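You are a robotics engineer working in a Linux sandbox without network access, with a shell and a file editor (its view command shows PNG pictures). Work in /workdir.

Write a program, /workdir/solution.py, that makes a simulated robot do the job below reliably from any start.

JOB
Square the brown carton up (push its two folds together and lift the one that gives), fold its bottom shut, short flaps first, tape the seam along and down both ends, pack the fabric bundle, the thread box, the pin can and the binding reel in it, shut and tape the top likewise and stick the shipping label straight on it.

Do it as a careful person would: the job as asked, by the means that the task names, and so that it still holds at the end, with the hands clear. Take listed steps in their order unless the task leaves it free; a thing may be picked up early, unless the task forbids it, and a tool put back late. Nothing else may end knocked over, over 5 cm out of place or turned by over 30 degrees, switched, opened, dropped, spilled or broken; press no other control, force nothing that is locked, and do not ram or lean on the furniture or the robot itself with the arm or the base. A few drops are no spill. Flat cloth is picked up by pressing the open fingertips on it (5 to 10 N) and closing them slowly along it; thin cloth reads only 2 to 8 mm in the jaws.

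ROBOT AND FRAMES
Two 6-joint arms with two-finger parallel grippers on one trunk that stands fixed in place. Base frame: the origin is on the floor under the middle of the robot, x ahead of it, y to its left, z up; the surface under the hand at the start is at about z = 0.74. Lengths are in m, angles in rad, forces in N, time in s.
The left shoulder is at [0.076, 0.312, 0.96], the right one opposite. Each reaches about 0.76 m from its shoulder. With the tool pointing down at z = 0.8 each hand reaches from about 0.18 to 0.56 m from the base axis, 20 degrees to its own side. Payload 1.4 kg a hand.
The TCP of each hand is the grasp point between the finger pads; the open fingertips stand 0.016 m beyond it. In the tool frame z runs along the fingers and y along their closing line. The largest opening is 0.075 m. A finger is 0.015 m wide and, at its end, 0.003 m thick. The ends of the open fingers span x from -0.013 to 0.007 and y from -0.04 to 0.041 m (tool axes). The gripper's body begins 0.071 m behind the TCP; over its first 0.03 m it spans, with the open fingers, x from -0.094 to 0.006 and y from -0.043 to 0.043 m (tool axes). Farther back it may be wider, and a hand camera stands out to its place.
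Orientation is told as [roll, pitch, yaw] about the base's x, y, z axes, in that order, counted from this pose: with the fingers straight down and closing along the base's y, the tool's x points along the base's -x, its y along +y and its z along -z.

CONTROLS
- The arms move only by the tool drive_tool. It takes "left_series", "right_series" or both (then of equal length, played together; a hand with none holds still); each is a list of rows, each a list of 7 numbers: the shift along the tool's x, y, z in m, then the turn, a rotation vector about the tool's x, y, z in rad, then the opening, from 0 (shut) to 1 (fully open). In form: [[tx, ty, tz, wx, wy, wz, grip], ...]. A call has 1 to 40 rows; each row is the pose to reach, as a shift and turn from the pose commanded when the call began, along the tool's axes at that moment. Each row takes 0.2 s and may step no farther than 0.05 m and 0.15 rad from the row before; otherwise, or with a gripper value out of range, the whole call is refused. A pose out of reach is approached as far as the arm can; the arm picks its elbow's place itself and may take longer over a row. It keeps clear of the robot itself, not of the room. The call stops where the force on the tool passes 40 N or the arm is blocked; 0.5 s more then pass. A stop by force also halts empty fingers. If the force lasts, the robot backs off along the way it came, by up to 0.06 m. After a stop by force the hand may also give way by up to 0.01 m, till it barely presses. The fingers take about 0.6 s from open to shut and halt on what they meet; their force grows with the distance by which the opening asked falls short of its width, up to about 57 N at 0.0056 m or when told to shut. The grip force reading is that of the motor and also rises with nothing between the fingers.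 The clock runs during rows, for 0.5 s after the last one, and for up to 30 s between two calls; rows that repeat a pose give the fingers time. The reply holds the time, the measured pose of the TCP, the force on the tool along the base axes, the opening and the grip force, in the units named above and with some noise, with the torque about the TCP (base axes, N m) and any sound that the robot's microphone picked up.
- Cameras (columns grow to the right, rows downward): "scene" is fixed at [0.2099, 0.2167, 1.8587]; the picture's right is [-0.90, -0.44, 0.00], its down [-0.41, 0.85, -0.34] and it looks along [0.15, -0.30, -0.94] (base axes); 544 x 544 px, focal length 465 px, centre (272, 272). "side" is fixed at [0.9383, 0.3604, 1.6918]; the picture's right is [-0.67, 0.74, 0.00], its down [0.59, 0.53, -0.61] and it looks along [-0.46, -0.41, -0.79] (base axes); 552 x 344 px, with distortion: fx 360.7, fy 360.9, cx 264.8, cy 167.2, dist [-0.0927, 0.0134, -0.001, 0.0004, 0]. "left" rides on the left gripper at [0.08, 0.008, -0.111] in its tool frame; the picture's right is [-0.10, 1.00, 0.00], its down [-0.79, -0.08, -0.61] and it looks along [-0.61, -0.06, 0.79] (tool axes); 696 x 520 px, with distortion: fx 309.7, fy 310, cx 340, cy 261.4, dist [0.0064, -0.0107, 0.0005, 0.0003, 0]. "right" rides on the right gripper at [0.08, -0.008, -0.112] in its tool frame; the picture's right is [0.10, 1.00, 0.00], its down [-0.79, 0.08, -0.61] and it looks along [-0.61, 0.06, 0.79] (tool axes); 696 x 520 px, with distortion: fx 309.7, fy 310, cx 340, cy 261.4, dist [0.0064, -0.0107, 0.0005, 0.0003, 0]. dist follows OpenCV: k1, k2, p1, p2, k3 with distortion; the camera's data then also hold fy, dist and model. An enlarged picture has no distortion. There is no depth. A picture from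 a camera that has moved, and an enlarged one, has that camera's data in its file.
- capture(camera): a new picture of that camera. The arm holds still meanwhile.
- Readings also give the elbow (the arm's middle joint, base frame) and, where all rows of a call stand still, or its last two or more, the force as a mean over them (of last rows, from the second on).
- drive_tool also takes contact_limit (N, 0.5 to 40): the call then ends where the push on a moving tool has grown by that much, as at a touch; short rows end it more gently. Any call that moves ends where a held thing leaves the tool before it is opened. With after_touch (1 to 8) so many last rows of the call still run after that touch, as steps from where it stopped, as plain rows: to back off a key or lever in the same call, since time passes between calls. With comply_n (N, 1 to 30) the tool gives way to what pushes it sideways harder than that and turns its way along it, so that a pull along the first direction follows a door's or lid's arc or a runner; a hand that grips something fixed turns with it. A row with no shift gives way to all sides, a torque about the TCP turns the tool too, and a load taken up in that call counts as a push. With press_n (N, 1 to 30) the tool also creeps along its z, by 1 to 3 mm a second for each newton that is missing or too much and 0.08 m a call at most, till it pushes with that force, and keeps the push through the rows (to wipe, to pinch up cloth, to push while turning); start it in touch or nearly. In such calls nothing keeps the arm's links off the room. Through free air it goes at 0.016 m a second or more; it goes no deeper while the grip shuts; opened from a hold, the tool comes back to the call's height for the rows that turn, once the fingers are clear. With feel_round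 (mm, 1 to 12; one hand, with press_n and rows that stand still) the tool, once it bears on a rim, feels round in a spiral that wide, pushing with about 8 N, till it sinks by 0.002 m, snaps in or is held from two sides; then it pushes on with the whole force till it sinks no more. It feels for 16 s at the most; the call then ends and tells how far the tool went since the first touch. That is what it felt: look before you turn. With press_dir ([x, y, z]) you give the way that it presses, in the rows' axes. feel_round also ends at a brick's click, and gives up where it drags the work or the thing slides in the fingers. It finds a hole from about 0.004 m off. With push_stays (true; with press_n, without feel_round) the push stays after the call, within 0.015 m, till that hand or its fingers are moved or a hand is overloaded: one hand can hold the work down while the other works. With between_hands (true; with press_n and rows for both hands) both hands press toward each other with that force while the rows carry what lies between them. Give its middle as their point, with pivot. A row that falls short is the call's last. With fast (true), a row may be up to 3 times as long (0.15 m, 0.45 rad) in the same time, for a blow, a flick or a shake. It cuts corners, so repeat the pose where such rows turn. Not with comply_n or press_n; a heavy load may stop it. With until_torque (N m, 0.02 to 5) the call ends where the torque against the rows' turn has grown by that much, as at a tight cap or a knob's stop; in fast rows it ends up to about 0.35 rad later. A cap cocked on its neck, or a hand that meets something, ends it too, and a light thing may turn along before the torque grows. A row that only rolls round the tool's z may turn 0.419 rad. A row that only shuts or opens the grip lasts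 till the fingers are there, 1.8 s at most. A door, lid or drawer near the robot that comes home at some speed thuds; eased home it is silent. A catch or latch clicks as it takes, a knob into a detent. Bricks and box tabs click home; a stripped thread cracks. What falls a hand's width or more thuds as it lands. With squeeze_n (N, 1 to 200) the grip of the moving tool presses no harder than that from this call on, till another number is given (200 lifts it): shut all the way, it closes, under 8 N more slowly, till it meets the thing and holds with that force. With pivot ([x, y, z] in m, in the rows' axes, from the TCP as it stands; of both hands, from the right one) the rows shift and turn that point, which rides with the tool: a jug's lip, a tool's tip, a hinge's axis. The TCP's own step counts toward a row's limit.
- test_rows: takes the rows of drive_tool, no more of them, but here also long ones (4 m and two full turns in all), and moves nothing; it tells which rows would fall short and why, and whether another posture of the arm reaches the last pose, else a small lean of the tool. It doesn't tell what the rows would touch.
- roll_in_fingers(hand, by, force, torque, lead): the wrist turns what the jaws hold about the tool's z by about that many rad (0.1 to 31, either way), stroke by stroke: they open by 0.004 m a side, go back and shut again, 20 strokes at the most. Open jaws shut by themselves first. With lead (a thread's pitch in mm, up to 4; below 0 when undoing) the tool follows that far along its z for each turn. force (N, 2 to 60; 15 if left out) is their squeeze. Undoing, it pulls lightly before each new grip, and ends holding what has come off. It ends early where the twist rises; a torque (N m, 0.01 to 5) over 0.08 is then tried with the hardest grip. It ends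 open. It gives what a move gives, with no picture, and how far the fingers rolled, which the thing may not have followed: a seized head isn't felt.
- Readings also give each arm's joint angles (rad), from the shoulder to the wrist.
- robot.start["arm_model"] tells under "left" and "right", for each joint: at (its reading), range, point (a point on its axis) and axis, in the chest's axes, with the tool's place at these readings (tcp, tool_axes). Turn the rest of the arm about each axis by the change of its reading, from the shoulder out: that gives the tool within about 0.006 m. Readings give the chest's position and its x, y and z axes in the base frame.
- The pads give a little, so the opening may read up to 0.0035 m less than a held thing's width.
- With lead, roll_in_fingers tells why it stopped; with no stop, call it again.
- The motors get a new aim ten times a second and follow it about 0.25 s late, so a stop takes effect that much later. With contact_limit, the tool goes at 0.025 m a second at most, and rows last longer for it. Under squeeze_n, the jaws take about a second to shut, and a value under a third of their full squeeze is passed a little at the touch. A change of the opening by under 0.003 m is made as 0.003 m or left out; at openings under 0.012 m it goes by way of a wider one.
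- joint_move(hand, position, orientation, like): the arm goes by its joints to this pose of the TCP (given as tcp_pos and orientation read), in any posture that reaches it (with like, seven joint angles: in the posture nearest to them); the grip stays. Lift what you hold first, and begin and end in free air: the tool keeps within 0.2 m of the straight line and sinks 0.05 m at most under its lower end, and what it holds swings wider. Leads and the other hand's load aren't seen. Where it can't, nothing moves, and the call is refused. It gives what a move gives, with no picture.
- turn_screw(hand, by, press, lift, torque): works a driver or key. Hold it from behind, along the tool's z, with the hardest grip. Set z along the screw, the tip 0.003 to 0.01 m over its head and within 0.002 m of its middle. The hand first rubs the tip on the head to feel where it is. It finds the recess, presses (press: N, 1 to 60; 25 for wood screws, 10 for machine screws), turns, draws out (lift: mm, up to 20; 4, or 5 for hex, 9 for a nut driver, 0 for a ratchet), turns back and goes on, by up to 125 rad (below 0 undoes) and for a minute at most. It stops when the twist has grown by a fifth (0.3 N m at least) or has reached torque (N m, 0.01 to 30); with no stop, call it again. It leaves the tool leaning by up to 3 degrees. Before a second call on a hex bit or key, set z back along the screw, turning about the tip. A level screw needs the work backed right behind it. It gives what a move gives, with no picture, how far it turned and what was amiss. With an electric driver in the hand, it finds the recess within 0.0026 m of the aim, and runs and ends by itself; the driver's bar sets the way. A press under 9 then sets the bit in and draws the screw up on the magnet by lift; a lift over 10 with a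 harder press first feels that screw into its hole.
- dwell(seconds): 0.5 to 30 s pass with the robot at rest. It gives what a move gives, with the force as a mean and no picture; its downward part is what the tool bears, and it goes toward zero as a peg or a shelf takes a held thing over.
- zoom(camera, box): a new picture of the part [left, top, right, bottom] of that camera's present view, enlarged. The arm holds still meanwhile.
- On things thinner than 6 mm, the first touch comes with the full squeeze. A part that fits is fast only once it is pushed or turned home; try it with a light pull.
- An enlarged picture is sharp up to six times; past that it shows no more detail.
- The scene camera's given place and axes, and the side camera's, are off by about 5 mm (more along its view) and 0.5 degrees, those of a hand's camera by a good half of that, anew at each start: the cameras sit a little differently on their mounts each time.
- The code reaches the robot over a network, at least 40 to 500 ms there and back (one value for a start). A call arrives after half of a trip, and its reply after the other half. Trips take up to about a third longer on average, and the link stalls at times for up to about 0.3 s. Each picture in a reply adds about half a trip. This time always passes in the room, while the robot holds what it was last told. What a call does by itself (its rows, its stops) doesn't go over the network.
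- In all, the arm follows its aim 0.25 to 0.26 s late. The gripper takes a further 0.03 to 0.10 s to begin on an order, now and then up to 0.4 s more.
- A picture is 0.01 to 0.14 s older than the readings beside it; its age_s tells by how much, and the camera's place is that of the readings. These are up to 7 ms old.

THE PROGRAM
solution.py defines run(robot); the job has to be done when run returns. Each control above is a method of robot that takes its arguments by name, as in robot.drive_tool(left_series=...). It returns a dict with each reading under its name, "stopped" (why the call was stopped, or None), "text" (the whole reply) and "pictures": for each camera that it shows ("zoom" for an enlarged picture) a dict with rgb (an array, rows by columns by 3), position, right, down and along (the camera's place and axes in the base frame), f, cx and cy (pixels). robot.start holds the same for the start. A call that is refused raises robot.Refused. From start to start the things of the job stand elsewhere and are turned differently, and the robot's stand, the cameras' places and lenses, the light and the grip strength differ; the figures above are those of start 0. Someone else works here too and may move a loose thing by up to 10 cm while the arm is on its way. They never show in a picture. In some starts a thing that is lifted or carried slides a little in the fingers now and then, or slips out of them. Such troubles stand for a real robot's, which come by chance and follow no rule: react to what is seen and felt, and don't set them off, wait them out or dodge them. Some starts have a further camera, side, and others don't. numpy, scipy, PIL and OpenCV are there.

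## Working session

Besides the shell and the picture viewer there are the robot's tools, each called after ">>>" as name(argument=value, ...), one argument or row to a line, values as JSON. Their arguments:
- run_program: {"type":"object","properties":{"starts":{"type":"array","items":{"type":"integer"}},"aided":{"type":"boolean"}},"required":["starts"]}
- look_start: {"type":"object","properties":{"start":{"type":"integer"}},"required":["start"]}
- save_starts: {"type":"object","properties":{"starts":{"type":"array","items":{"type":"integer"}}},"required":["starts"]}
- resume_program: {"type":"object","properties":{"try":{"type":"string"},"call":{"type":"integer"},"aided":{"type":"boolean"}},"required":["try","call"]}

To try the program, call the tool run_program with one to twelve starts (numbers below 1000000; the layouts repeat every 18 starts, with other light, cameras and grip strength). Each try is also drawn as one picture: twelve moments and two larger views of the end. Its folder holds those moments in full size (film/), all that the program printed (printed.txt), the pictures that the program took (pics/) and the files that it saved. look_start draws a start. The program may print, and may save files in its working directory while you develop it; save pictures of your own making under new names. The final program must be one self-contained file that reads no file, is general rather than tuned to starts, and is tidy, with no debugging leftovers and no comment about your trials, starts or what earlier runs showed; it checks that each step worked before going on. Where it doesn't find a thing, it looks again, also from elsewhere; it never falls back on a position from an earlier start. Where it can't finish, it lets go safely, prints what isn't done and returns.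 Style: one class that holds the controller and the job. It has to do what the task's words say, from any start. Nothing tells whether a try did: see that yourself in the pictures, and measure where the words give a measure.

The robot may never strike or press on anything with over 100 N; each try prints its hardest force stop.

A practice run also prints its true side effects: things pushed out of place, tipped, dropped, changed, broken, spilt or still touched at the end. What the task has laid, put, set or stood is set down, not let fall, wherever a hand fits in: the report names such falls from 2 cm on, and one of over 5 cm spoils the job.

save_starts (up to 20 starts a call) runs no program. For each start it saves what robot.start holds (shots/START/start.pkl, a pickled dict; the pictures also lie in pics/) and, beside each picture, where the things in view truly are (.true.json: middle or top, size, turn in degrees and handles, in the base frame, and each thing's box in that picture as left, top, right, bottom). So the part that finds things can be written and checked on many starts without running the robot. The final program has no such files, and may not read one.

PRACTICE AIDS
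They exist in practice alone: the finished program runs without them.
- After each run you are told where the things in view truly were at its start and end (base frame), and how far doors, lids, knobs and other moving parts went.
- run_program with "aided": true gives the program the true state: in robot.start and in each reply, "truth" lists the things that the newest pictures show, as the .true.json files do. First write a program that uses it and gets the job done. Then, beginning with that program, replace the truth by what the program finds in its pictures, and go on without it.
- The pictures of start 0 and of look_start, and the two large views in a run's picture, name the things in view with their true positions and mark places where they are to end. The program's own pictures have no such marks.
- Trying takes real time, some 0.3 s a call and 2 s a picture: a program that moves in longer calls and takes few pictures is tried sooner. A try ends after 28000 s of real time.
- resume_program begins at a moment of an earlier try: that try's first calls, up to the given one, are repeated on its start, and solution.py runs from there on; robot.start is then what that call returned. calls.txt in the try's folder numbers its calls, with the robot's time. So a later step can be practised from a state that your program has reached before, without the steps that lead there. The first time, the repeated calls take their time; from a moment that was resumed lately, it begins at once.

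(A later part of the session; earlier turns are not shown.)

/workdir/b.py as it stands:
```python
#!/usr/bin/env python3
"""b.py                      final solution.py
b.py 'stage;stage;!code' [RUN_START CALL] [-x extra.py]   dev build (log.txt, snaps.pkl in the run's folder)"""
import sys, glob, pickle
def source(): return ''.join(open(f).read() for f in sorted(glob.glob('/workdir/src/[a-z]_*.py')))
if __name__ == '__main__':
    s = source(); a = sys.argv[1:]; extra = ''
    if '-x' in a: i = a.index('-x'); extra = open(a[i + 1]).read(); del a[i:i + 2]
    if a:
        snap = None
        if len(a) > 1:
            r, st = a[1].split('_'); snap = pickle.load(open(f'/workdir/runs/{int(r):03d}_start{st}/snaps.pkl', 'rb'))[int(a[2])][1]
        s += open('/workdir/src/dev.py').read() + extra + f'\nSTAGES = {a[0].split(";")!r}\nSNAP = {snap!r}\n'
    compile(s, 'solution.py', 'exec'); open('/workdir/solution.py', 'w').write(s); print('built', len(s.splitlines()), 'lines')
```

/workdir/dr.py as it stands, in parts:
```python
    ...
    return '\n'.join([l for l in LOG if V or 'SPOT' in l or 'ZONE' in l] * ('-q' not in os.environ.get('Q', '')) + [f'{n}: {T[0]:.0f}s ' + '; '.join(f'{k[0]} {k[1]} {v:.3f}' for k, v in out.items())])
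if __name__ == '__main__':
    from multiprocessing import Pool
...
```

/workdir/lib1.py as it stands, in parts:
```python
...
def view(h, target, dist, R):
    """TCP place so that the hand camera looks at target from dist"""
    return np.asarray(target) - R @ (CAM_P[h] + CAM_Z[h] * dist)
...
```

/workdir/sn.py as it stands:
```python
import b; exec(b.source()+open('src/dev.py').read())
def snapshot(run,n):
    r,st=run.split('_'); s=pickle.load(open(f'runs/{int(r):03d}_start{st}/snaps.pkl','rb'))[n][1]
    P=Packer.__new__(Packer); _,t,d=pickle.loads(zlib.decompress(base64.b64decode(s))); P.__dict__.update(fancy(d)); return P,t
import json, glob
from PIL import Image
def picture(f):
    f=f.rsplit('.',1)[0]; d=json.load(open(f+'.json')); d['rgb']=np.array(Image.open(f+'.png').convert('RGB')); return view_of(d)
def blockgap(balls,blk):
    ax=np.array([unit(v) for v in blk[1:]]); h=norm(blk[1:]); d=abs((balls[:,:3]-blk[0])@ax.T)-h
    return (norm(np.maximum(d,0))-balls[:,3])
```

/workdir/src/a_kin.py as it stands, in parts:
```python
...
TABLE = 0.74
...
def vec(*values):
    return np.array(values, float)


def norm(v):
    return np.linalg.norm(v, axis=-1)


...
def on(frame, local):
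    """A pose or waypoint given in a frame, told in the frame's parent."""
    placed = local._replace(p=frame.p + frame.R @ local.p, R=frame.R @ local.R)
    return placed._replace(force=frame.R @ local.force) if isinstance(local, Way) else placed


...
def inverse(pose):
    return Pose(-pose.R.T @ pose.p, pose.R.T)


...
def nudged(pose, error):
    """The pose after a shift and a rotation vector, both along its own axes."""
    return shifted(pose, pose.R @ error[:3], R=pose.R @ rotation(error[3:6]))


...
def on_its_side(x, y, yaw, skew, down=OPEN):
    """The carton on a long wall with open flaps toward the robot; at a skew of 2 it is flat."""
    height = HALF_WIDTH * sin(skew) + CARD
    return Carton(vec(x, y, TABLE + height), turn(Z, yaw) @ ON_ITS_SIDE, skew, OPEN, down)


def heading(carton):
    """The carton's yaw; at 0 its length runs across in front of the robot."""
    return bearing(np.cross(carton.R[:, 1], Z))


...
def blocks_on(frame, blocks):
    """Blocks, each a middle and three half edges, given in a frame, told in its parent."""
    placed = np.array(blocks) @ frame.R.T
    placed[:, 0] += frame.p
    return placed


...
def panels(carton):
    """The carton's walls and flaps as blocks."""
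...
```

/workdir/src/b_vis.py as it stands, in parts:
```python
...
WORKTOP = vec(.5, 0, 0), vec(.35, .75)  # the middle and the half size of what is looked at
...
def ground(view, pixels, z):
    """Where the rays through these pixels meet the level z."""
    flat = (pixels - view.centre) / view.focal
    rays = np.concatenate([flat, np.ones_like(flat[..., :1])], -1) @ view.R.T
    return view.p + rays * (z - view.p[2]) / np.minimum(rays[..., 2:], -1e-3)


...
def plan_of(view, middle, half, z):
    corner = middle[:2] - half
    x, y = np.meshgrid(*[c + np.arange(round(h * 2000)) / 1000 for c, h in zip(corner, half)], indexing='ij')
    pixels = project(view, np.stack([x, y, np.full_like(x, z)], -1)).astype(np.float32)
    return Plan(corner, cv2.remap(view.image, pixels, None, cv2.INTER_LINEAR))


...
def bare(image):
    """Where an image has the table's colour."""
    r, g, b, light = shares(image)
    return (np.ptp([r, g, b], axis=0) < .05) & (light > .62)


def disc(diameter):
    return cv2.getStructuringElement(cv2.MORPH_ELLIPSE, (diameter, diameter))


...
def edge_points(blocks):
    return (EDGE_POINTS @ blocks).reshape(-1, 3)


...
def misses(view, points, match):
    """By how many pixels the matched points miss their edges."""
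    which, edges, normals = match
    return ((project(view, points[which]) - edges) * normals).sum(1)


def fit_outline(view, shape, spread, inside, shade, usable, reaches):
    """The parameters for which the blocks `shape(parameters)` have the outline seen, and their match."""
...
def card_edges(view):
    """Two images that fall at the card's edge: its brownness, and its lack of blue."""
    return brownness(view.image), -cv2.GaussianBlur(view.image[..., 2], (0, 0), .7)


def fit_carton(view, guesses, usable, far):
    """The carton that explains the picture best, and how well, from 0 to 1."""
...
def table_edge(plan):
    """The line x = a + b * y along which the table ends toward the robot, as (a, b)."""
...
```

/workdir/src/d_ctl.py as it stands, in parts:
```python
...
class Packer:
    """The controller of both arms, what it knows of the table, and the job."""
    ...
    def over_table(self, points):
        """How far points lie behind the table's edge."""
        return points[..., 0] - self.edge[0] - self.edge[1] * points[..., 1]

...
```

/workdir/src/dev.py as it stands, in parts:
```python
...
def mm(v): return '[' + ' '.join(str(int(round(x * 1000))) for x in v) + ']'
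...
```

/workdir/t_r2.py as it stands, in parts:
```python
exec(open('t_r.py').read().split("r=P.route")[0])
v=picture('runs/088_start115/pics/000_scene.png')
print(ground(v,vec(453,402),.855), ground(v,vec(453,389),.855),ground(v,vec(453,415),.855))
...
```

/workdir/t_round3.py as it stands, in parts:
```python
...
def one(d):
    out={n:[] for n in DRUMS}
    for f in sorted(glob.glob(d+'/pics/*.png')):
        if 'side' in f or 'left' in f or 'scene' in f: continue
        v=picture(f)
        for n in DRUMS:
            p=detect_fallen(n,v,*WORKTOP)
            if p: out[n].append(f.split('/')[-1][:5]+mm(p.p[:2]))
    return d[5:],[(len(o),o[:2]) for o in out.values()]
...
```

>>> run_program(
  starts=[200,201,202,203,204,205,206,207,208,209,210,211],
)

```text
start 200: the program ran to its end; ended at 1050 s after 527 calls; force stops 0; side effects: none; picture: runs/093_start200/film.png
truly, at the start (base frame, m): brown carton middle [0.49, 0.083, 0.742], turned -75.0 degrees; fabric bundle middle [0.476, 0.303, 0.756], turned 105.0 degrees; brown carton inside top [0.454, 0.073, 0.821], turned -75.0 degrees; thread box middle [0.567, 0.275, 0.755], turned -106.0 degrees; pin can middle [0.44, -0.234, 0.753], turned -104.0 degrees; binding reel middle [0.41, -0.359, 0.757], turned -60.0 degrees; shipping label middle [0.651, 0.254, 0.815], turned -96.0 degrees; brown carton back bottom flap middle [0.451, -0.09, 0.751], turned to 0.0 degrees (shut 90.0, open 0.0); brown carton left bottom flap middle [0.408, 0.084, 0.748], turned to 0.0 degrees (shut 90.0, open 0.0); brown carton right bottom flap middle [0.461, -0.112, 0.744], turned to -0.0 degrees (shut 90.0, open 0.0); brown carton left wall middle [0.484, 0.105, 0.748], turned to 2.0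 degrees (shut 90.0, open 0.0); brown carton front bottom flap middle [0.41, 0.061, 0.742], turned to 0.0 degrees (shut 90.0, open 0.0); brown carton back wall middle [0.532, -0.068, 0.751], turned to 178.0 degrees (shut 90.0, open 0.0); brown carton left top flap middle [0.561, 0.126, 0.748], turned to 0.0 degrees (shut 90.0, open 0.0); brown carton front top flap middle [0.571, 0.105, 0.742], turned to 0.0 degrees (shut 90.0, open 0.0); brown carton back top flap middle [0.612, -0.046, 0.751], turned to 0.0 degrees (shut 90.0, open 0.0)
truly, at the end (base frame, m): brown carton middle [0.53, 0.004, 0.785], turned -70.0 degrees; fabric bundle middle [0.476, 0.019, 0.763], turned -69.0 degrees; brown carton inside top [0.455, -0.024, 0.748], turned -70.0 degrees; thread box middle [0.414, 0.006, 0.762], turned 109.0 degrees; pin can middle [0.513, -0.07, 0.76], turned -133.0 degrees; binding reel middle [0.454, -0.074, 0.764], turned 50.0 degrees; shipping label middle [0.418, -0.031, 0.831], turned -160.0 degrees; red tape gun middle [0.481, -0.481, 0.769], turned -110.0 degrees
truly, parts that move: brown carton back bottom flap turns from 90 (shut) to 0 (open) degrees: 0 at the start, -7.4 to 90.3 on the way, 90 at the end; brown carton left bottom flap turns from 90 (shut) to 0 (open) degrees: 0 at the start, 0 to 139 on the way, 89.7 at the end; brown carton right bottom flap turns from 90 (shut) to 0 (open) degrees: -0 at the start, -0 to 147.8 on the way, 89.9 at the end; brown carton left wall turns from 90 (shut) to 0 (open) degrees: 2 at the start, 2 to 135 on the way, 89.8 at the end; brown carton front bottom flap turns from 90 (shut) to 0 (open) degrees: 0 at the start, -6.1 to 90.3 on the way, 90 at the end; brown carton back wall turns from 90 (shut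) to 0 (open) degrees: 178 at the start, 45 to 178 on the way, 90.2 at the end; brown carton left top flap turns from 90 (shut) to 0 (open) degrees: 0 at the start, -1.3 to 123.1 on the way, 89.9 at the end; brown carton front top flap turns from 90 (shut) to 0 (open) degrees: 0 at the start, -11.3 to 90.3 on the way, 90.2 at the end
Trying again, as a thing has slipped out of the jaws.
Trying again, as the pin can has moved.

start 201: the program ran to its end; ended at 1061 s after 484 calls; force stops 0; side effects: none; picture: runs/093_start201/film.png
truly, at the start (base frame, m): brown carton middle [0.545, -0.106, 0.742], turned -126.0 degrees; fabric bundle middle [0.432, 0.191, 0.756], turned -159.0 degrees; brown carton inside top [0.514, -0.084, 0.821], turned -126.0 degrees; thread box middle [0.42, 0.054, 0.755], turned -120.0 degrees; pin can middle [0.344, -0.315, 0.753], turned -68.0 degrees; binding reel middle [0.292, -0.455, 0.757], turned 132.0 degrees; shipping label middle [0.659, 0.099, 0.815], turned -133.0 degrees; brown carton right bottom flap middle [0.375, -0.204, 0.744], turned to -0.0 degrees (shut 90.0, open 0.0); brown carton back bottom flap middle [0.386, -0.183, 0.751], turned to 0.0 degrees (shut 90.0, open 0.0); brown carton right wall middle [0.439, -0.251, 0.744], turned to 2.0 degrees (shut 90.0, open 0.0); brown carton back wall middle [0.453, -0.232, 0.751], turned to 178.0 degrees (shut 90.0, open 0.0); brown carton back top flap middle [0.52, -0.281, 0.751], turned to 0.0 degrees (shut 90.0, open 0.0); brown carton front bottom flap middle [0.477, -0.057, 0.742], turned to 0.0 degrees (shut 90.0, open 0.0); brown carton left bottom flap middle [0.494, -0.04, 0.748], turned to 0.0 degrees (shut 90.0, open 0.0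); brown carton left wall middle [0.558, -0.087, 0.748], turned to 2.0 degrees (shut 90.0, open 0.0); brown carton front top flap middle [0.612, -0.155, 0.742], turned to 0.0 degrees (shut 90.0, open 0.0)
truly, at the end (base frame, m): brown carton middle [0.533, -0.027, 0.785], turned -66.0 degrees; fabric bundle middle [0.483, -0.015, 0.763], turned 111.0 degrees; brown carton inside top [0.46, -0.06, 0.748], turned -66.0 degrees; thread box middle [0.421, -0.034, 0.762], turned 112.0 degrees; pin can middle [0.523, -0.101, 0.76], turned -47.0 degrees; binding reel middle [0.462, -0.114, 0.764], turned -145.0 degrees; shipping label middle [0.422, -0.066, 0.831], turned -157.0 degrees; red tape gun middle [0.36, -0.536, 0.769], turned -130.0 degrees
truly, parts that move: brown carton right bottom flap turns from 90 (shut) to 0 (open) degrees: -0 at the start, -0 to 115.1 on the way, 89.8 at the end; brown carton back bottom flap turns from 90 (shut) to 0 (open) degrees: 0 at the start, -7.8 to 90.3 on the way, 90 at the end; brown carton right wall turns from 90 (shut) to 0 (open) degrees: 2 at the start, 2 to 135 on the way, 89.7 at the end; brown carton back wall turns from 90 (shut) to 0 (open) degrees: 178 at the start, 45 to 178 on the way, 90.3 at the end; brown carton back top flap turns from 90 (shut) to 0 (open) degrees: 0 at the start, -7.1 to 90.3 on the way, 90.2 at the end; brown carton front bottom flap turns from 90 (shut) to 0 (open) degrees: 0 at the start, -5.9 to 90.3 on the way, 90 at the end; brown carton left bottom flap turns from 90 (shut) to 0 (open) degrees: 0 at the start, 0 to 143 on the way, 89.7 at the end; brown carton left wall turns from 90 (shut) to 0 (open) degrees: 2 at the start, 2 to 135 on the way, 89.7 at the end

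start 202: the program ran to its end; ended at 1002 s after 462 calls; force stops 0; side effects: none; picture: runs/093_start202/film.png
truly, at the start (base frame, m): brown carton middle [0.449, 0.078, 0.742], turned -89.0 degrees; fabric bundle middle [0.431, 0.345, 0.756], turned -139.0 degrees; brown carton inside top [0.411, 0.078, 0.821], turned -89.0 degrees; thread box middle [0.568, 0.265, 0.755], turned -95.0 degrees; pin can middle [0.378, -0.235, 0.753], turned -85.0 degrees; binding reel middle [0.378, -0.338, 0.757], turned -12.0 degrees; shipping label middle [0.672, 0.247, 0.815], turned -115.0 degrees; brown carton back bottom flap middle [0.368, -0.079, 0.751], turned to 0.0 degrees (shut 90.0, open 0.0); brown carton front bottom flap middle [0.366, 0.077, 0.742], turned to 0.0 degrees (shut 90.0, open 0.0); brown carton back wall middle [0.451, -0.077, 0.751], turned to 178.0 degrees (shut 90.0, open 0.0); brown carton left bottom flap middle [0.369, 0.101, 0.748], turned to 0.0 degrees (shut 90.0, open 0.0); brown carton left wall middle [0.449, 0.102, 0.748], turned to 2.0 degrees (shut 90.0, open 0.0); brown carton back top flap middle [0.534, -0.076, 0.751], turned to 0.0 degrees (shut 90.0, open 0.0); brown carton front top flap middle [0.532, 0.08, 0.742], turned to 0.0 degrees (shut 90.0, open 0.0); brown carton left top flap middle [0.528, 0.103, 0.748], turned to 0.0 degrees (shut 90.0, open 0.0)
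truly, at the end (base frame, m): brown carton middle [0.536, 0.011, 0.785], turned -68.0 degrees; fabric bundle middle [0.484, 0.028, 0.763], turned 109.0 degrees; brown carton inside top [0.462, -0.018, 0.748], turned -68.0 degrees; thread box middle [0.424, 0.007, 0.762], turned 110.0 degrees; pin can middle [0.521, -0.06, 0.76], turned 116.0 degrees; binding reel middle [0.461, -0.069, 0.764], turned 97.0 degrees; shipping label middle [0.429, -0.034, 0.831], turned -158.0 degrees; red tape gun middle [0.449, -0.455, 0.769], turned -120.0 degrees
truly, parts that move: brown carton back bottom flap turns from 90 (shut) to 0 (open) degrees: 0 at the start, -7.2 to 90.3 on the way, 90 at the end; brown carton front bottom flap turns from 90 (shut) to 0 (open) degrees: 0 at the start, -5.4 to 90.3 on the way, 90 at the end; brown carton back wall turns from 90 (shut) to 0 (open) degrees: 178 at the start, 45 to 178 on the way, 90.2 at the end; brown carton left bottom flap turns from 90 (shut) to 0 (open) degrees: 0 at the start, 0 to 144.6 on the way, 89.7 at the end; brown carton left wall turns from 90 (shut) to 0 (open) degrees: 2 at the start, 2 to 135 on the way, 89.8 at the end; brown carton back top flap turns from 90 (shut) to 0 (open) degrees: 0 at the start, -6.1 to 90.3 on the way, 90.2 at the end; brown carton front top flap turns from 90 (shut) to 0 (open) degrees: 0 at the start, -14.3 to 90.3 on the way, 90.2 at the end; brown carton left top flap turns from 90 (shut) to 0 (open) degrees: 0 at the start, -1.5 to 123.6 on the way, 89.9 at the end

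start 203: the program ran to its end; ended at 1118 s after 521 calls; force stops 0; side effects: none; picture: runs/093_start203/film.png
truly, at the start (base frame, m): brown carton middle [0.499, 0.164, 0.742], turned -90.0 degrees; fabric bundle middle [0.415, 0.359, 0.756], turned 75.0 degrees; brown carton inside top [0.462, 0.164, 0.821], turned -90.0 degrees; thread box middle [0.518, 0.42, 0.755], turned -93.0 degrees; pin can middle [0.438, -0.167, 0.753], turned -144.0 degrees; binding reel middle [0.44, -0.312, 0.757], turned 58.0 degrees; shipping label middle [0.635, 0.4, 0.815], turned -76.0 degrees
truly, at the end (base frame, m): brown carton middle [0.518, 0.009, 0.785], turned -69.0 degrees; fabric bundle middle [0.465, 0.03, 0.763], turned -70.0 degrees; brown carton inside top [0.444, -0.02, 0.748], turned -69.0 degrees; thread box middle [0.406, 0.009, 0.762], turned 110.0 degrees; pin can middle [0.504, -0.059, 0.76], turned 119.0 degrees; binding reel middle [0.444, -0.07, 0.764], turned 110.0 degrees; shipping label middle [0.403, -0.022, 0.831], turned -159.0 degrees
truly, parts that move: brown carton left bottom flap turns from 90 (shut) to 0 (open) degrees: 0 at the start, 0 to 142.2 on the way, 89.7 at the end; brown carton front bottom flap turns from 90 (shut) to 0 (open) degrees: 0 at the start, -1.5 to 90.3 on the way, 90 at the end; brown carton left wall turns from 90 (shut) to 0 (open) degrees: 2 at the start, 2 to 135 on the way, 89.4 at the end; brown carton left top flap turns from 90 (shut) to 0 (open) degrees: 0 at the start, -3 to 123.6 on the way, 89.9 at the end; brown carton front top flap turns from 90 (shut) to 0 (open) degrees: 0 at the start, -14.3 to 90.3 on the way, 90.2 at the end; brown carton back bottom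 flap turns from 90 (shut) to 0 (open) degrees: 0 at the start, -7.6 to 90.3 on the way, 90 at the end; brown carton back wall turns from 90 (shut) to 0 (open) degrees: 178 at the start, 45 to 178 on the way, 90.6 at the end; brown carton right bottom flap turns from 90 (shut) to 0 (open) degrees: -0 at the start, -0 to 90 on the way, 89.9 at the end

start 204: the program ran to its end; ended at 1130 s after 470 calls; force stops 0; side effects: none; picture: runs/093_start204/film.png
truly, at the start (base frame, m): brown carton middle [0.505, 0.148, 0.742], turned -85.0 degrees; fabric bundle middle [0.358, 0.318, 0.756], turned -87.0 degrees; brown carton inside top [0.467, 0.145, 0.821], turned -85.0 degrees; thread box middle [0.486, 0.345, 0.755], turned -91.0 degrees; pin can middle [0.461, -0.346, 0.753], turned -111.0 degrees; binding reel middle [0.399, -0.196, 0.757], turned -11.0 degrees; shipping label middle [0.576, 0.357, 0.815], turned -85.0 degrees; brown carton back bottom flap middle [0.434, -0.014, 0.751], turned to 0.0 degrees (shut 90.0, open 0.0); brown carton right bottom flap middle [0.44, -0.037, 0.744], turned to -0.0 degrees (shut 90.0, open 0.0); brown carton front bottom flap middle [0.421, 0.142, 0.742], turned to 0.0 degrees (shut 90.0, open 0.0); brown carton back wall middle [0.517, -0.007, 0.751], turned to 178.0 degrees (shut 90.0, open 0.0); brown carton left bottom flap middle [0.423, 0.166, 0.748], turned to 0.0 degrees (shut 90.0, open 0.0); brown carton left wall middle [0.503, 0.172, 0.748], turned to 2.0 degrees (shut 90.0, open 0.0); brown carton back top flap middle [0.6, 0.0, 0.751], turned to 0.0 degrees (shut 90.0, open 0.0); brown carton front top flap middle [0.588, 0.155, 0.742], turned to 0.0 degrees (shut 90.0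, open 0.0); brown carton left top flap middle [0.582, 0.178, 0.748], turned to 0.0 degrees (shut 90.0, open 0.0)
truly, at the end (base frame, m): brown carton middle [0.53, 0.009, 0.785], turned -68.0 degrees; fabric bundle middle [0.477, 0.028, 0.763], turned 108.0 degrees; brown carton inside top [0.456, -0.02, 0.748], turned -68.0 degrees; thread box middle [0.416, 0.01, 0.762], turned 111.0 degrees; pin can middle [0.519, -0.055, 0.76], turned 119.0 degrees; binding reel middle [0.46, -0.067, 0.764], turned 9.0 degrees; shipping label middle [0.42, -0.029, 0.831], turned -159.0 degrees
truly, parts that move: brown carton back bottom flap turns from 90 (shut) to 0 (open) degrees: 0 at the start, -7.2 to 90.3 on the way, 90 at the end; brown carton right bottom flap turns from 90 (shut) to 0 (open) degrees: -0 at the start, -0 to 145.4 on the way, 89.8 at the end; brown carton front bottom flap turns from 90 (shut) to 0 (open) degrees: 0 at the start, -4.1 to 90.3 on the way, 90 at the end; brown carton back wall turns from 90 (shut) to 0 (open) degrees: 178 at the start, 45 to 178 on the way, 90.3 at the end; brown carton left bottom flap turns from 90 (shut) to 0 (open) degrees: 0 at the start, 0 to 145.1 on the way, 89.7 at the end; brown carton left wall turns from 90 (shut) to 0 (open) degrees: 2 at the start, 2 to 135 on the way, 89.7 at the end; brown carton back top flap turns from 90 (shut) to 0 (open) degrees: 0 at the start, -5.2 to 90.3 on the way, 90.2 at the end; brown carton front top flap turns from 90 (shut) to 0 (open) degrees: 0 at the start, -13.4 to 90.3 on the way, 90.2 at the end

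start 205: the program ran to its end; ended at 1144 s after 520 calls; force stops 0; side effects: none; picture: runs/093_start205/film.png
truly, at the start (base frame, m): fabric bundle middle [0.33, 0.447, 0.756], turned -74.0 degrees; brown carton inside top [0.425, 0.262, 0.821], turned -78.0 degrees; thread box middle [0.419, 0.462, 0.755], turned -84.0 degrees; pin can middle [0.412, -0.06, 0.753], turned 99.0 degrees; binding reel middle [0.416, -0.18, 0.757], turned -67.0 degrees; shipping label middle [0.507, 0.485, 0.815], turned -78.0 degrees; label feeder middle [0.533, 0.49, 0.777], turned -78.0 degrees; brown carton left bottom flap middle [0.379, 0.276, 0.748], turned to 0.0 degrees (shut 90.0, open 0.0)
truly, at the end (base frame, m): brown carton middle [0.536, 0.004, 0.785], turned -66.0 degrees; fabric bundle middle [0.481, 0.022, 0.763], turned 112.0 degrees; brown carton inside top [0.463, -0.029, 0.748], turned -66.0 degrees; thread box middle [0.423, 0.002, 0.762], turned 114.0 degrees; pin can middle [0.526, -0.064, 0.76], turned -58.0 degrees; binding reel middle [0.469, -0.076, 0.764], turned -16.0 degrees; shipping label middle [0.429, -0.042, 0.831], turned -156.0 degrees; label feeder middle [0.533, 0.49, 0.777], turned -78.0 degrees
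truly, parts that move: brown carton left bottom flap turns from 90 (shut) to 0 (open) degrees: 0 at the start, 0 to 146.2 on the way, 89.7 at the end; brown carton front bottom flap turns from 90 (shut) to 0 (open) degrees: 0 at the start, -4.5 to 90.3 on the way, 90 at the end; brown carton left wall turns from 90 (shut) to 0 (open) degrees: 2 at the start, 2 to 135 on the way, 89.5 at the end; brown carton left top flap turns from 90 (shut) to 0 (open) degrees: 0 at the start, -1.2 to 123.6 on the way, 89.9 at the end; brown carton front top flap turns from 90 (shut) to 0 (open) degrees: 0 at the start, -15.7 to 90.3 on the way, 90.2 at the end; brown carton back bottom flap turns from 90 (shut) to 0 (open) degrees: 0 at the start, -7.3 to 90.3 on the way, 90 at the end; brown carton back wall turns from 90 (shut) to 0 (open) degrees: 178 at the start, 45 to 178 on the way, 90.5 at the end; brown carton right bottom flap turns from 90 (shut) to 0 (open) degrees: -0 at the start, -1.3 to 144.3 on the way, 89.7 at the end
Trying again, as the fabric bundle has moved.
Trying again, as a thing has slipped out of the jaws.

start 206: the program ran to its end; ended at 241 s after 155 calls; force stops 0; side effects: none; picture: runs/093_start206/film.png
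truly, at the start (base frame, m): brown carton middle [0.552, 0.139, 0.742], turned -111.0 degrees; fabric bundle middle [0.411, 0.405, 0.756], turned 69.0 degrees; brown carton inside top [0.516, 0.153, 0.821], turned -111.0 degrees; thread box middle [0.508, 0.41, 0.755], turned -86.0 degrees; pin can middle [0.408, -0.163, 0.753], turned 148.0 degrees; binding reel middle [0.402, -0.258, 0.757], turned -123.0 degrees; shipping label middle [0.597, 0.444, 0.815], turned -77.0 degrees; brown carton right bottom flap middle [0.412, 0.001, 0.744], turned to -0.0 degrees (shut 90.0, open 0.0); brown carton back bottom flap middle [0.417, 0.024, 0.751], turned to 0.0 degrees (shut 90.0, open 0.0); brown carton back wall middle [0.495, -0.006, 0.751], turned to 178.0 degrees (shut 90.0, open 0.0); brown carton front bottom flap middle [0.474, 0.169, 0.742], turned to 0.0 degrees (shut 90.0, open 0.0); brown carton back top flap middle [0.573, -0.036, 0.751], turned to 0.0 degrees (shut 90.0, open 0.0); brown carton left bottom flap middle [0.486, 0.19, 0.748], turned to 0.0 degrees (shut 90.0, open 0.0); brown carton left wall middle [0.56, 0.161, 0.748], turned to 2.0 degrees (shut 90.0, open 0.0); brown carton front top flap middle [0.629, 0.109, 0.742], turned to 0.0 degrees (shut 90.0, open 0.0); brown carton left top flap middle [0.634, 0.132, 0.748], turned to 0.0 degrees (shut 90.0, open 0.0)
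truly, at the end (base frame, m): brown carton middle [0.552, 0.139, 0.742], turned -111.0 degrees; fabric bundle middle [0.411, 0.405, 0.756], turned 69.0 degrees; brown carton inside top [0.516, 0.153, 0.821], turned -111.0 degrees; thread box middle [0.508, 0.41, 0.755], turned -86.0 degrees; pin can middle [0.408, -0.163, 0.753], turned 148.0 degrees; binding reel middle [0.402, -0.258, 0.757], turned -123.0 degrees; shipping label middle [0.597, 0.444, 0.815], turned -77.0 degrees
truly, parts that move: brown carton right bottom flap turns from 90 (shut) to 0 (open) degrees: -0 at the start, -0 to -0 on the way, -0 at the end; brown carton back bottom flap turns from 90 (shut) to 0 (open) degrees: 0 at the start, 0 to 0 on the way, 0 at the end; brown carton back wall turns from 90 (shut) to 0 (open) degrees: 178 at the start, 178 to 178 on the way, 178 at the end; brown carton front bottom flap turns from 90 (shut) to 0 (open) degrees: 0 at the start, 0 to 0 on the way, 0 at the end; brown carton back top flap turns from 90 (shut) to 0 (open) degrees: 0 at the start, 0 to 0 on the way, 0 at the end; brown carton left bottom flap turns from 90 (shut) to 0 (open) degrees: 0 at the start, 0 to 0 on the way, 0 at the end; brown carton left wall turns from 90 (shut) to 0 (open) degrees: 2 at the start, 2 to 2 on the way, 2 at the end; brown carton front top flap turns from 90 (shut) to 0 (open) degrees: 0 at the start, 0 to 0 on the way, 0 at the end
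Trying again, as the cameras do not show the flat carton well.
Trying again, as the cameras do not show the flat carton well.
Trying again, as the cameras do not show the flat carton well.
Stopped, as the cameras do not show the flat carton well. Still to do: square the carton up, fold its bottom shut, tape its bottom, pack it, shut its top, tape its top, stick the label on.

start 207: the program ran to its end; ended at 299 s after 155 calls; force stops 0; side effects: none; picture: runs/093_start207/film.png
truly, at the start (base frame, m): brown carton middle [0.456, 0.074, 0.742], turned -90.0 degrees; fabric bundle middle [0.356, 0.353, 0.756], turned -99.0 degrees; brown carton inside top [0.418, 0.074, 0.821], turned -90.0 degrees; thread box middle [0.44, 0.332, 0.755], turned 73.0 degrees; pin can middle [0.33, -0.262, 0.753], turned -1.0 degrees; binding reel middle [0.333, -0.344, 0.757], turned -143.0 degrees; shipping label middle [0.543, 0.277, 0.815], turned -90.0 degrees; brown carton back bottom flap middle [0.374, -0.082, 0.751], turned to 0.0 degrees (shut 90.0, open 0.0); brown carton front bottom flap middle [0.373, 0.074, 0.742], turned to 0.0 degrees (shut 90.0, open 0.0); brown carton back wall middle [0.457, -0.082, 0.751], turned to 178.0 degrees (shut 90.0, open 0.0); brown carton left bottom flap middle [0.376, 0.097, 0.748], turned to 0.0 degrees (shut 90.0, open 0.0); brown carton left wall middle [0.456, 0.098, 0.748], turned to 2.0 degrees (shut 90.0, open 0.0); brown carton back top flap middle [0.54, -0.081, 0.751], turned to 0.0 degrees (shut 90.0, open 0.0); label feeder middle [0.569, 0.277, 0.777], turned -90.0 degrees; brown carton left top flap middle [0.535, 0.098, 0.748], turned to 0.0 degrees (shut 90.0, open 0.0); brown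 carton front top flap middle [0.539, 0.075, 0.742], turned to 0.0 degrees (shut 90.0, open 0.0)
truly, at the end (base frame, m): brown carton middle [0.456, 0.074, 0.742], turned -90.0 degrees; fabric bundle middle [0.356, 0.353, 0.756], turned -99.0 degrees; brown carton inside top [0.418, 0.074, 0.821], turned -90.0 degrees; thread box middle [0.44, 0.332, 0.755], turned 73.0 degrees; pin can middle [0.33, -0.262, 0.753], turned -1.0 degrees; binding reel middle [0.333, -0.344, 0.757], turned -143.0 degrees; shipping label middle [0.543, 0.277, 0.815], turned -90.0 degrees
truly, parts that move: brown carton back bottom flap turns from 90 (shut) to 0 (open) degrees: 0 at the start, 0 to 0 on the way, 0 at the end; brown carton front bottom flap turns from 90 (shut) to 0 (open) degrees: 0 at the start, 0 to 0 on the way, 0 at the end; brown carton back wall turns from 90 (shut) to 0 (open) degrees: 178 at the start, 178 to 178 on the way, 178 at the end; brown carton left bottom flap turns from 90 (shut) to 0 (open) degrees: 0 at the start, 0 to 0 on the way, 0 at the end; brown carton left wall turns from 90 (shut) to 0 (open) degrees: 2 at the start, 2 to 2 on the way, 2 at the end; brown carton back top flap turns from 90 (shut) to 0 (open) degrees: 0 at the start, 0 to 0 on the way, 0 at the end; brown carton left top flap turns from 90 (shut) to 0 (open) degrees: 0 at the start, 0 to 0 on the way, 0 at the end; brown carton front top flap turns from 90 (shut) to 0 (open) degrees: 0 at the start, 0 to 0 on the way, 0 at the end
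Trying again, as the cameras do not show the flat carton well.
Trying again, as the cameras do not show the flat carton well.
Trying again, as the cameras do not show the flat carton well.
Stopped, as the cameras do not show the flat carton well. Still to do: square the carton up, fold its bottom shut, tape its bottom, pack it, shut its top, tape its top, stick the label on.

start 208: the program ran to its end; ended at 1310 s after 513 calls; force stops 0; side effects: none; picture: runs/093_start208/film.png
truly, at the start (base frame, m): fabric bundle middle [0.41, 0.45, 0.756], turned -82.0 degrees; brown carton inside top [0.478, 0.254, 0.821], turned -86.0 degrees; thread box middle [0.5, 0.453, 0.755], turned -92.0 degrees; pin can middle [0.399, -0.073, 0.753], turned 116.0 degrees; binding reel middle [0.435, -0.223, 0.757], turned -34.0 degrees; shipping label middle [0.591, 0.464, 0.815], turned -86.0 degrees; brown carton back bottom flap middle [0.443, 0.096, 0.751], turned to 0.0 degrees (shut 90.0, open 0.0); brown carton right bottom flap middle [0.448, 0.072, 0.744], turned to -0.0 degrees (shut 90.0, open 0.0); brown carton back wall middle [0.526, 0.101, 0.751], turned to 178.0 degrees (shut 90.0, open 0.0); brown carton front bottom flap middle [0.433, 0.251, 0.742], turned to 0.0 degrees (shut 90.0, open 0.0); brown carton left bottom flap middle [0.435, 0.275, 0.748], turned to 0.0 degrees (shut 90.0, open 0.0); brown carton back top flap middle [0.609, 0.106, 0.751], turned to 0.0 degrees (shut 90.0, open 0.0); brown carton left wall middle [0.514, 0.28, 0.748], turned to 2.0 degrees (shut 90.0, open 0.0)
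truly, at the end (base frame, m): brown carton middle [0.538, 0.006, 0.785], turned -71.0 degrees; fabric bundle middle [0.483, 0.024, 0.763], turned 109.0 degrees; brown carton inside top [0.463, -0.02, 0.748], turned -71.0 degrees; thread box middle [0.425, 0.009, 0.762], turned 110.0 degrees; pin can middle [0.522, -0.058, 0.76], turned -48.0 degrees; binding reel middle [0.461, -0.071, 0.764], turned 16.0 degrees; shipping label middle [0.427, -0.03, 0.831], turned -161.0 degrees
truly, parts that move: brown carton back bottom flap turns from 90 (shut) to 0 (open) degrees: 0 at the start, -7.4 to 90.3 on the way, 90 at the end; brown carton right bottom flap turns from 90 (shut) to 0 (open) degrees: -0 at the start, -1 to 140.5 on the way, 89.7 at the end; brown carton back wall turns from 90 (shut) to 0 (open) degrees: 178 at the start, 45 to 178 on the way, 90.6 at the end; brown carton front bottom flap turns from 90 (shut) to 0 (open) degrees: 0 at the start, -4 to 90.3 on the way, 90 at the end; brown carton left bottom flap turns from 90 (shut) to 0 (open) degrees: 0 at the start, 0 to 146.1 on the way, 89.7 at the end; brown carton back top flap turns from 90 (shut) to 0 (open) degrees: 0 at the start, -6 to 90.3 on the way, 90.2 at the end; brown carton left wall turns from 90 (shut) to 0 (open) degrees: 2 at the start, 2 to 135 on the way, 89.4 at the end; brown carton left top flap turns from 90 (shut) to 0 (open) degrees: 0 at the start, -1.3 to 123.6 on the way, 89.9 at the end
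Trying again, as the tape gun has moved.

start 209: the program ran to its end; ended at 1037 s after 496 calls; force stops 0; side effects: none; picture: runs/093_start209/film.png
truly, at the start (base frame, m): brown carton middle [0.536, 0.155, 0.742], turned -112.0 degrees; fabric bundle middle [0.29, 0.394, 0.756], turned 111.0 degrees; brown carton inside top [0.501, 0.169, 0.821], turned -112.0 degrees; thread box middle [0.337, 0.273, 0.755], turned -86.0 degrees; pin can middle [0.419, -0.115, 0.753], turned -60.0 degrees; binding reel middle [0.475, -0.225, 0.757], turned -65.0 degrees; shipping label middle [0.479, 0.455, 0.815], turned -91.0 degrees; brown carton left bottom flap middle [0.471, 0.206, 0.748], turned to 0.0 degrees (shut 90.0, open 0.0); brown carton front bottom flap middle [0.458, 0.186, 0.742], turned to 0.0 degrees (shut 90.0, open 0.0); label feeder middle [0.505, 0.454, 0.777], turned -91.0 degrees; brown carton left wall middle [0.545, 0.177, 0.748], turned to 2.0 degrees (shut 90.0, open 0.0); brown carton back bottom flap middle [0.4, 0.041, 0.751], turned to 0.0 degrees (shut 90.0, open 0.0); brown carton right bottom flap middle [0.395, 0.018, 0.744], turned to -0.0 degrees (shut 90.0, open 0.0); brown carton left top flap middle [0.618, 0.147, 0.748], turned to 0.0 degrees (shut 90.0, open 0.0); brown carton back wall middle [0.477, 0.01, 0.751], turned to 178.0 degrees (shut 90.0, open 0.0); brown carton front top flap middle [0.613, 0.124, 0.742], turned to 0.0 degrees (shut 90.0, open 0.0)
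truly, at the end (base frame, m): brown carton middle [0.538, 0.013, 0.785], turned -68.0 degrees; fabric bundle middle [0.484, 0.033, 0.763], turned -69.0 degrees; brown carton inside top [0.465, -0.017, 0.748], turned -68.0 degrees; thread box middle [0.426, 0.011, 0.762], turned 111.0 degrees; pin can middle [0.528, -0.061, 0.76], turned 135.0 degrees; shipping label middle [0.429, -0.03, 0.831], turned -158.0 degrees; label feeder middle [0.505, 0.454, 0.777], turned -91.0 degrees; red tape gun middle [0.476, -0.38, 0.769], turned -70.0 degrees
truly, parts that move: brown carton left bottom flap turns from 90 (shut) to 0 (open) degrees: 0 at the start, 0 to 146.5 on the way, 89.7 at the end; brown carton front bottom flap turns from 90 (shut) to 0 (open) degrees: 0 at the start, -4.8 to 90.3 on the way, 90 at the end; brown carton left wall turns from 90 (shut) to 0 (open) degrees: 2 at the start, 2 to 135 on the way, 89.8 at the end; brown carton back bottom flap turns from 90 (shut) to 0 (open) degrees: 0 at the start, -7.4 to 90.3 on the way, 90 at the end; brown carton right bottom flap turns from 90 (shut) to 0 (open) degrees: -0 at the start, -0 to 90 on the way, 89.9 at the end; brown carton left top flap turns from 90 (shut) to 0 (open) degrees: 0 at the start, -1.2 to 123.6 on the way, 89.9 at the end; brown carton back wall turns from 90 (shut) to 0 (open) degrees: 178 at the start, 45 to 178 on the way, 90.2 at the end; brown carton front top flap turns from 90 (shut) to 0 (open) degrees: 0 at the start, -11.9 to 90.3 on the way, 90.2 at the end

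start 210: the program ran to its end; ended at 1002 s after 494 calls; force stops 0; side effects: none; picture: runs/093_start210/film.png
truly, at the start (base frame, m): brown carton middle [0.529, 0.113, 0.742], turned -92.0 degrees; fabric bundle middle [0.444, 0.317, 0.756], turned -88.0 degrees; brown carton inside top [0.491, 0.115, 0.821], turned -92.0 degrees; thread box middle [0.534, 0.31, 0.755], turned -98.0 degrees; pin can middle [0.394, -0.249, 0.753], turned -139.0 degrees; binding reel middle [0.389, -0.336, 0.757], turned 57.0 degrees; shipping label middle [0.625, 0.311, 0.815], turned -92.0 degrees; brown carton back bottom flap middle [0.439, -0.039, 0.751], turned to 0.0 degrees (shut 90.0, open 0.0); brown carton right bottom flap middle [0.442, -0.063, 0.744], turned to -0.0 degrees (shut 90.0, open 0.0); brown carton front bottom flap middle [0.445, 0.117, 0.742], turned to 0.0 degrees (shut 90.0, open 0.0); brown carton back wall middle [0.522, -0.043, 0.751], turned to 178.0 degrees (shut 90.0, open 0.0); brown carton left bottom flap middle [0.45, 0.14, 0.748], turned to 0.0 degrees (shut 90.0, open 0.0); brown carton left wall middle [0.53, 0.137, 0.748], turned to 2.0 degrees (shut 90.0, open 0.0); brown carton back top flap middle [0.605, -0.046, 0.751], turned to 0.0 degrees (shut 90.0, open 0.0); brown carton front top flap middle [0.612, 0.11, 0.742], turned to 0.0 degrees (shut 90.0, open 0.0); brown carton left top flap middle [0.609, 0.133, 0.748], turned to 0.0 degrees (shut 90.0, open 0.0)
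truly, at the end (base frame, m): brown carton middle [0.525, 0.012, 0.785], turned -68.0 degrees; fabric bundle middle [0.475, 0.028, 0.763], turned 110.0 degrees; brown carton inside top [0.451, -0.017, 0.748], turned -68.0 degrees; thread box middle [0.411, 0.009, 0.762], turned 110.0 degrees; pin can middle [0.512, -0.061, 0.76], turned 61.0 degrees; binding reel middle [0.451, -0.069, 0.764], turned 167.0 degrees; shipping label middle [0.416, -0.033, 0.831], turned -159.0 degrees; red tape gun middle [0.475, -0.458, 0.769], turned -109.0 degrees
truly, parts that move: brown carton back bottom flap turns from 90 (shut) to 0 (open) degrees: 0 at the start, -8.1 to 90.3 on the way, 90 at the end; brown carton right bottom flap turns from 90 (shut) to 0 (open) degrees: -0 at the start, -0.8 to 146.9 on the way, 89.8 at the end; brown carton front bottom flap turns from 90 (shut) to 0 (open) degrees: 0 at the start, -4 to 90.3 on the way, 90 at the end; brown carton back wall turns from 90 (shut) to 0 (open) degrees: 178 at the start, 45 to 178 on the way, 90.2 at the end; brown carton left bottom flap turns from 90 (shut) to 0 (open) degrees: 0 at the start, 0 to 144.2 on the way, 89.7 at the end; brown carton left wall turns from 90 (shut) to 0 (open) degrees: 2 at the start, 2 to 135 on the way, 89.8 at the end; brown carton back top flap turns from 90 (shut) to 0 (open) degrees: 0 at the start, -7.5 to 90.3 on the way, 90.2 at the end; brown carton front top flap turns from 90 (shut) to 0 (open) degrees: 0 at the start, -13.2 to 90.3 on the way, 90.2 at the end
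Trying again, as a thing has slipped out of the jaws.

start 211: the program ran to its end; ended at 1142 s after 484 calls; force stops 0; side effects: none; picture: runs/093_start211/film.png
truly, at the start (base frame, m): brown carton middle [0.491, -0.038, 0.742], turned -88.0 degrees; fabric bundle middle [0.422, 0.314, 0.756], turned -84.0 degrees; brown carton inside top [0.454, -0.039, 0.821], turned -88.0 degrees; thread box middle [0.502, 0.275, 0.755], turned -89.0 degrees; pin can middle [0.34, -0.222, 0.753], turned -51.0 degrees; binding reel middle [0.329, -0.363, 0.757], turned 93.0 degrees; shipping label middle [0.608, 0.28, 0.815], turned -102.0 degrees; brown carton back bottom flap middle [0.414, -0.197, 0.751], turned to 0.0 degrees (shut 90.0, open 0.0); brown carton front bottom flap middle [0.408, -0.041, 0.742], turned to 0.0 degrees (shut 90.0, open 0.0); brown carton left bottom flap middle [0.411, -0.017, 0.748], turned to 0.0 degrees (shut 90.0, open 0.0); brown carton right bottom flap middle [0.419, -0.22, 0.744], turned to -0.0 degrees (shut 90.0, open 0.0); brown carton back wall middle [0.498, -0.193, 0.751], turned to 178.0 degrees (shut 90.0, open 0.0); brown carton left wall middle [0.49, -0.014, 0.748], turned to 2.0 degrees (shut 90.0, open 0.0); brown carton right wall middle [0.498, -0.217, 0.744], turned to 2.0 degrees (shut 90.0, open 0.0); brown carton back top flap middle [0.581, -0.19, 0.751], turned to 0.0 degrees (shut 90.0, open 0.0); brown carton left top flap middle [0.57, -0.011, 0.748], turned to 0.0 degrees (shut 90.0, open 0.0)
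truly, at the end (base frame, m): brown carton middle [0.538, 0.018, 0.785], turned -65.0 degrees; fabric bundle middle [0.484, 0.035, 0.763], turned 113.0 degrees; brown carton inside top [0.466, -0.016, 0.748], turned -65.0 degrees; pin can middle [0.528, -0.052, 0.76], turned -57.0 degrees; binding reel middle [0.468, -0.064, 0.764], turned -156.0 degrees; shipping label middle [0.426, -0.017, 0.831], turned -155.0 degrees; red tape gun middle [0.398, -0.487, 0.769], turned -119.0 degrees
truly, parts that move: brown carton back bottom flap turns from 90 (shut) to 0 (open) degrees: 0 at the start, -7.5 to 90.3 on the way, 90 at the end; brown carton front bottom flap turns from 90 (shut) to 0 (open) degrees: 0 at the start, -4.3 to 90.3 on the way, 90 at the end; brown carton left bottom flap turns from 90 (shut) to 0 (open) degrees: 0 at the start, 0 to 144 on the way, 89.7 at the end; brown carton right bottom flap turns from 90 (shut) to 0 (open) degrees: -0 at the start, -0 to 146.7 on the way, 89.7 at the end; brown carton back wall turns from 90 (shut) to 0 (open) degrees: 178 at the start, 45 to 178 on the way, 90.3 at the end; brown carton left wall turns from 90 (shut) to 0 (open) degrees: 2 at the start, 2 to 135 on the way, 89.7 at the end; brown carton right wall turns from 90 (shut) to 0 (open) degrees: 2 at the start, 2 to 135 on the way, 89.7 at the end; brown carton back top flap turns from 90 (shut) to 0 (open) degrees: 0 at the start, -5.5 to 90.3 on the way, 90.2 at the end
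```

```bash
cd /workdir; export OMP_NUM_THREADS=1; sed -n '/^def match_outline/,/^def fit_label/p;/^def card_edges/,/^def taped_share/p' src/b_vis.py; cat > t_cal.py <<'E'
from sn import *
import sys
def setup(d):
    fs=sorted(glob.glob(d+'/pics/*.png')); P=Packer.__new__(Packer)
    z=[f for f in fs if 'zoom' in f]; hands=[f for f in fs if ('left' in f or 'right' in f) and '000_' not in f][:16]
    whole=picture(d+'/pics/000_scene.png'); P.edge=table_edge(plan_of(whole,*WORKTOP,TABLE))
    zs=[f for f in z if f>hands[-1]][:3]; v=picture(zs[0])
    px=np.dstack(np.indices(v.image.shape[:2])[::-1]).astype(float); us=(P.over_table(ground(v,px,TABLE))>.008).astype(np.uint8)
    c=ground(v,vec(*v.image.shape[1::-1])/2,TABLE)
    P.carton,fit=fit_carton(v,[on_its_side(c[0],c[1],y,2) for y in range(-60,61,5)],us,.2)
    return P,fit,zs,hands
def detail(P,view,reaches):
    blocks = panels(P.carton)
    shape=lambda x: blocks_on(on(view, inverse(nudged(view, x))), blocks)
    usable = cv2.morphologyEx(bare(view.image).astype(np.uint8), cv2.MORPH_DILATE, disc(5))
    x, match = fit_outline(view, shape, vec(.02, .02, .02, .08, .08, .08), *card_edges(view), usable, reaches)
    good = abs(misses(view, edge_points(shape(x)), match)) < 1.5
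    return f'{good.sum()}/{len(good)} {norm(x[:3])*1000:.0f}mm {norm(x[3:]):.2f}', x, match, usable
if __name__=='__main__':
  for s in sys.argv[1:]:
    d=glob.glob(f'runs/0*_start{s}')[-1]; P,fit,zs,hands=setup(d); print(s,mm(P.carton.p),round(heading(P.carton)),round(fit,2))
    print([(f[-12:-4],detail(P,picture(f),(6,3,3))[0]) for f in zs[:2]])
    print([(f.split('/')[-1][:5],detail(P,picture(f),(36,24,14,7,3,3))[0]) for f in hands])
E
python3 t_cal.py 206 207 205 | tr -d "'"
```

```text
def match_outline(view, blocks, inside, shade, usable, reach):
    """Which edge points lie on the blocks' outline, the edge found beside each, and its normal.

    `inside` is high on the thing; `shade` also falls at its edge and tells where exactly.
    """
    points, mask = edge_points(blocks), silhouette(view, blocks)
    pixels = project(view, points)
    runs = project(view, points + (EDGE_RUNS @ blocks).reshape(-1, 3) * .01) - pixels
    normals = runs[:, ::-1] * vec(1, -1) / (norm(runs)[:, None] + 1e-9)
    ahead, behind = (sample(mask, pixels + normals * d, 0, 1) for d in (1.5, -1.5))
    which = np.flatnonzero(ahead != behind)
    normals = (normals * np.where(ahead, -1, 1)[:, None])[which, None]
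    steps = np.arange(-reach, reach + .1, .25 if reach < 4 else 1)
    line = pixels[which, None] + steps[None, :, None] * normals
    fall = sample(inside, line - normals * 2) - sample(inside, line + normals * 2)
    fall *= sample(usable, line + normals * 4, 0) * (fall > .35)
    if reach < 4:
        fall = (fall > 0) * (sample(shade, line - normals * .7) - sample(shade, line + normals * .7))
    found = fall.max(1, initial=0) > .03
    best = (fall * (1 - .4 * abs(steps) / reach)).argmax(1)
    return which[found], line[np.arange(len(best)), best][found], normals[found, 0]


def misses(view, points, match):
    """By how many pixels the matched points miss their edges."""
    which, edges, normals = match
    return ((project(view, points[which]) - edges) * normals).sum(1)


def fit_outline(view, shape, spread, inside, shade, usable, reaches):
    """The parameters for which the blocks `shape(parameters)` have the outline seen, and their match."""
    x = np.zeros(len(spread))
    for reach in reaches:
        match = match_outline(view, shape(x), inside, shade, usable, reach)
        x = least_squares(lambda x: np.r_[misses(view, edge_points(shape(x)), match), x / spread * reach / 5],
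                          x, loss='soft_l1', f_scale=max(reach / 8, .5), x_scale=spread, max_nfev=12).x
    return x, match


def fit_label(view, guess, droop=ZERO, height_spread=1e-5):
def card_edges(view):
    """Two images that fall at the card's edge: its brownness, and its lack of blue."""
    return brownness(view.image), -cv2.GaussianBlur(view.image[..., 2], (0, 0), .7)


def fit_carton(view, guesses, usable, far):
    """The carton that explains the picture best, and how well, from 0 to 1."""
    brown, shade = card_edges(view)
    evidence = cv2.resize(((2 * brown - .8) * usable).astype(np.float32), None, fx=.5, fy=.5,
                          interpolation=cv2.INTER_AREA)
    evidence = cv2.GaussianBlur(evidence, (0, 0), 1)
    tried = [(*best_shift(view, panels(guess), evidence, far), guess) for guess in guesses]
    fits = []
    for shift, _, guess in sorted(tried, key=lambda t: -t[1])[:3]:
        start = shifted(guess, shift)
        x, _ = fit_outline(view, lambda x: panels(changed(start, *x)), vec(.02, .02, 10, 10)[:3 + shears(guess)],
                           brown, shade, usable, (12, 12, 8, 8, 5, 3))
        carton = changed(start, *x) if abs(x[2:]).max() < 20 else start
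        mask = cv2.morphologyEx(silhouette(view, panels(carton)), cv2.MORPH_CLOSE, disc(9))
        near = cv2.morphologyEx(mask, cv2.MORPH_GRADIENT, disc(41)) > 0
        either = np.where(usable, np.maximum(brown, mask), mask / 5)
        fits.append((carton, (brown * mask * usable)[near].sum() / (either[near].sum() + 100)))
    return max(fits, key=lambda fit: fit[1])


def taped_share(view, carton):
206 [517 56 746] -21 0.85
[(052_zoom, 276/280 55mm 0.05), (053_zoom, 275/278 55mm 0.05)]
[(012_l, 137/138 12mm 0.03), (014_l, 139/143 11mm 0.03), (016_l, 176/176 14mm 0.04), (019_l, 127/127 8mm 0.03), (021_l, 147/148 11mm 0.02), (024_l, 129/130 14mm 0.01), (026_l, 129/130 13mm 0.04), (028_l, 112/113 13mm 0.04), (033_r, 147/148 10mm 0.12), (035_r, 204/205 12mm 0.11), (037_r, 186/187 16mm 0.16), (040_r, 169/169 22mm 0.13), (042_r, 129/130 24mm 0.12), (045_r, 145/147 12mm 0.07), (047_r, 134/134 23mm 0.13), (049_r, 147/151 26mm 0.13)]
207 [451 -6 746] 0 0.85
[(055_zoom, 288/297 104mm 0.07), (057_zoom, 267/281 96mm 0.06)]
[(013_l, 147/147 3mm 0.07), (015_l, 177/179 5mm 0.07), (018_l, 164/164 7mm 0.08), (020_l, 182/185 6mm 0.07), (023_l, 170/171 7mm 0.08), (026_l, 187/187 10mm 0.07), (028_l, 133/134 9mm 0.07), (031_l, 117/117 13mm 0.08), (035_r, 140/146 8mm 0.06), (037_r, 187/188 9mm 0.05), (040_r, 159/161 7mm 0.07), (042_r, 183/184 8mm 0.06), (045_r, 165/165 4mm 0.04), (048_r, 200/204 2mm 0.04), (050_r, 130/132 3mm 0.06), (053_r, 109/109 6mm 0.06)]
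205 [278 -284 746] 10 0.0
[(086_zoom, 70/70 49mm 0.05), (087_zoom, 67/67 37mm 0.04)]
[(012_l, 81/81 10mm 0.10), (014_l, 23/24 13mm 0.14), (016_l, 0/0 0mm 0.00), (019_l, 9/9 9mm 0.08), (022_l, 13/13 8mm 0.10), (024_l, 0/0 0mm 0.00), (027_l, 0/0 0mm 0.00), (029_l, 0/0 0mm 0.00), (034_r, 0/0 0mm 0.00), (036_r, 0/0 0mm 0.00), (039_r, 0/0 0mm 0.00), (041_r, 0/0 0mm 0.00), (044_r, 11/11 5mm 0.05), (061_l, 0/0 0mm 0.00), (062_r, 21/21 8mm 0.03), (073_r, 21/21 8mm 0.05)]
```

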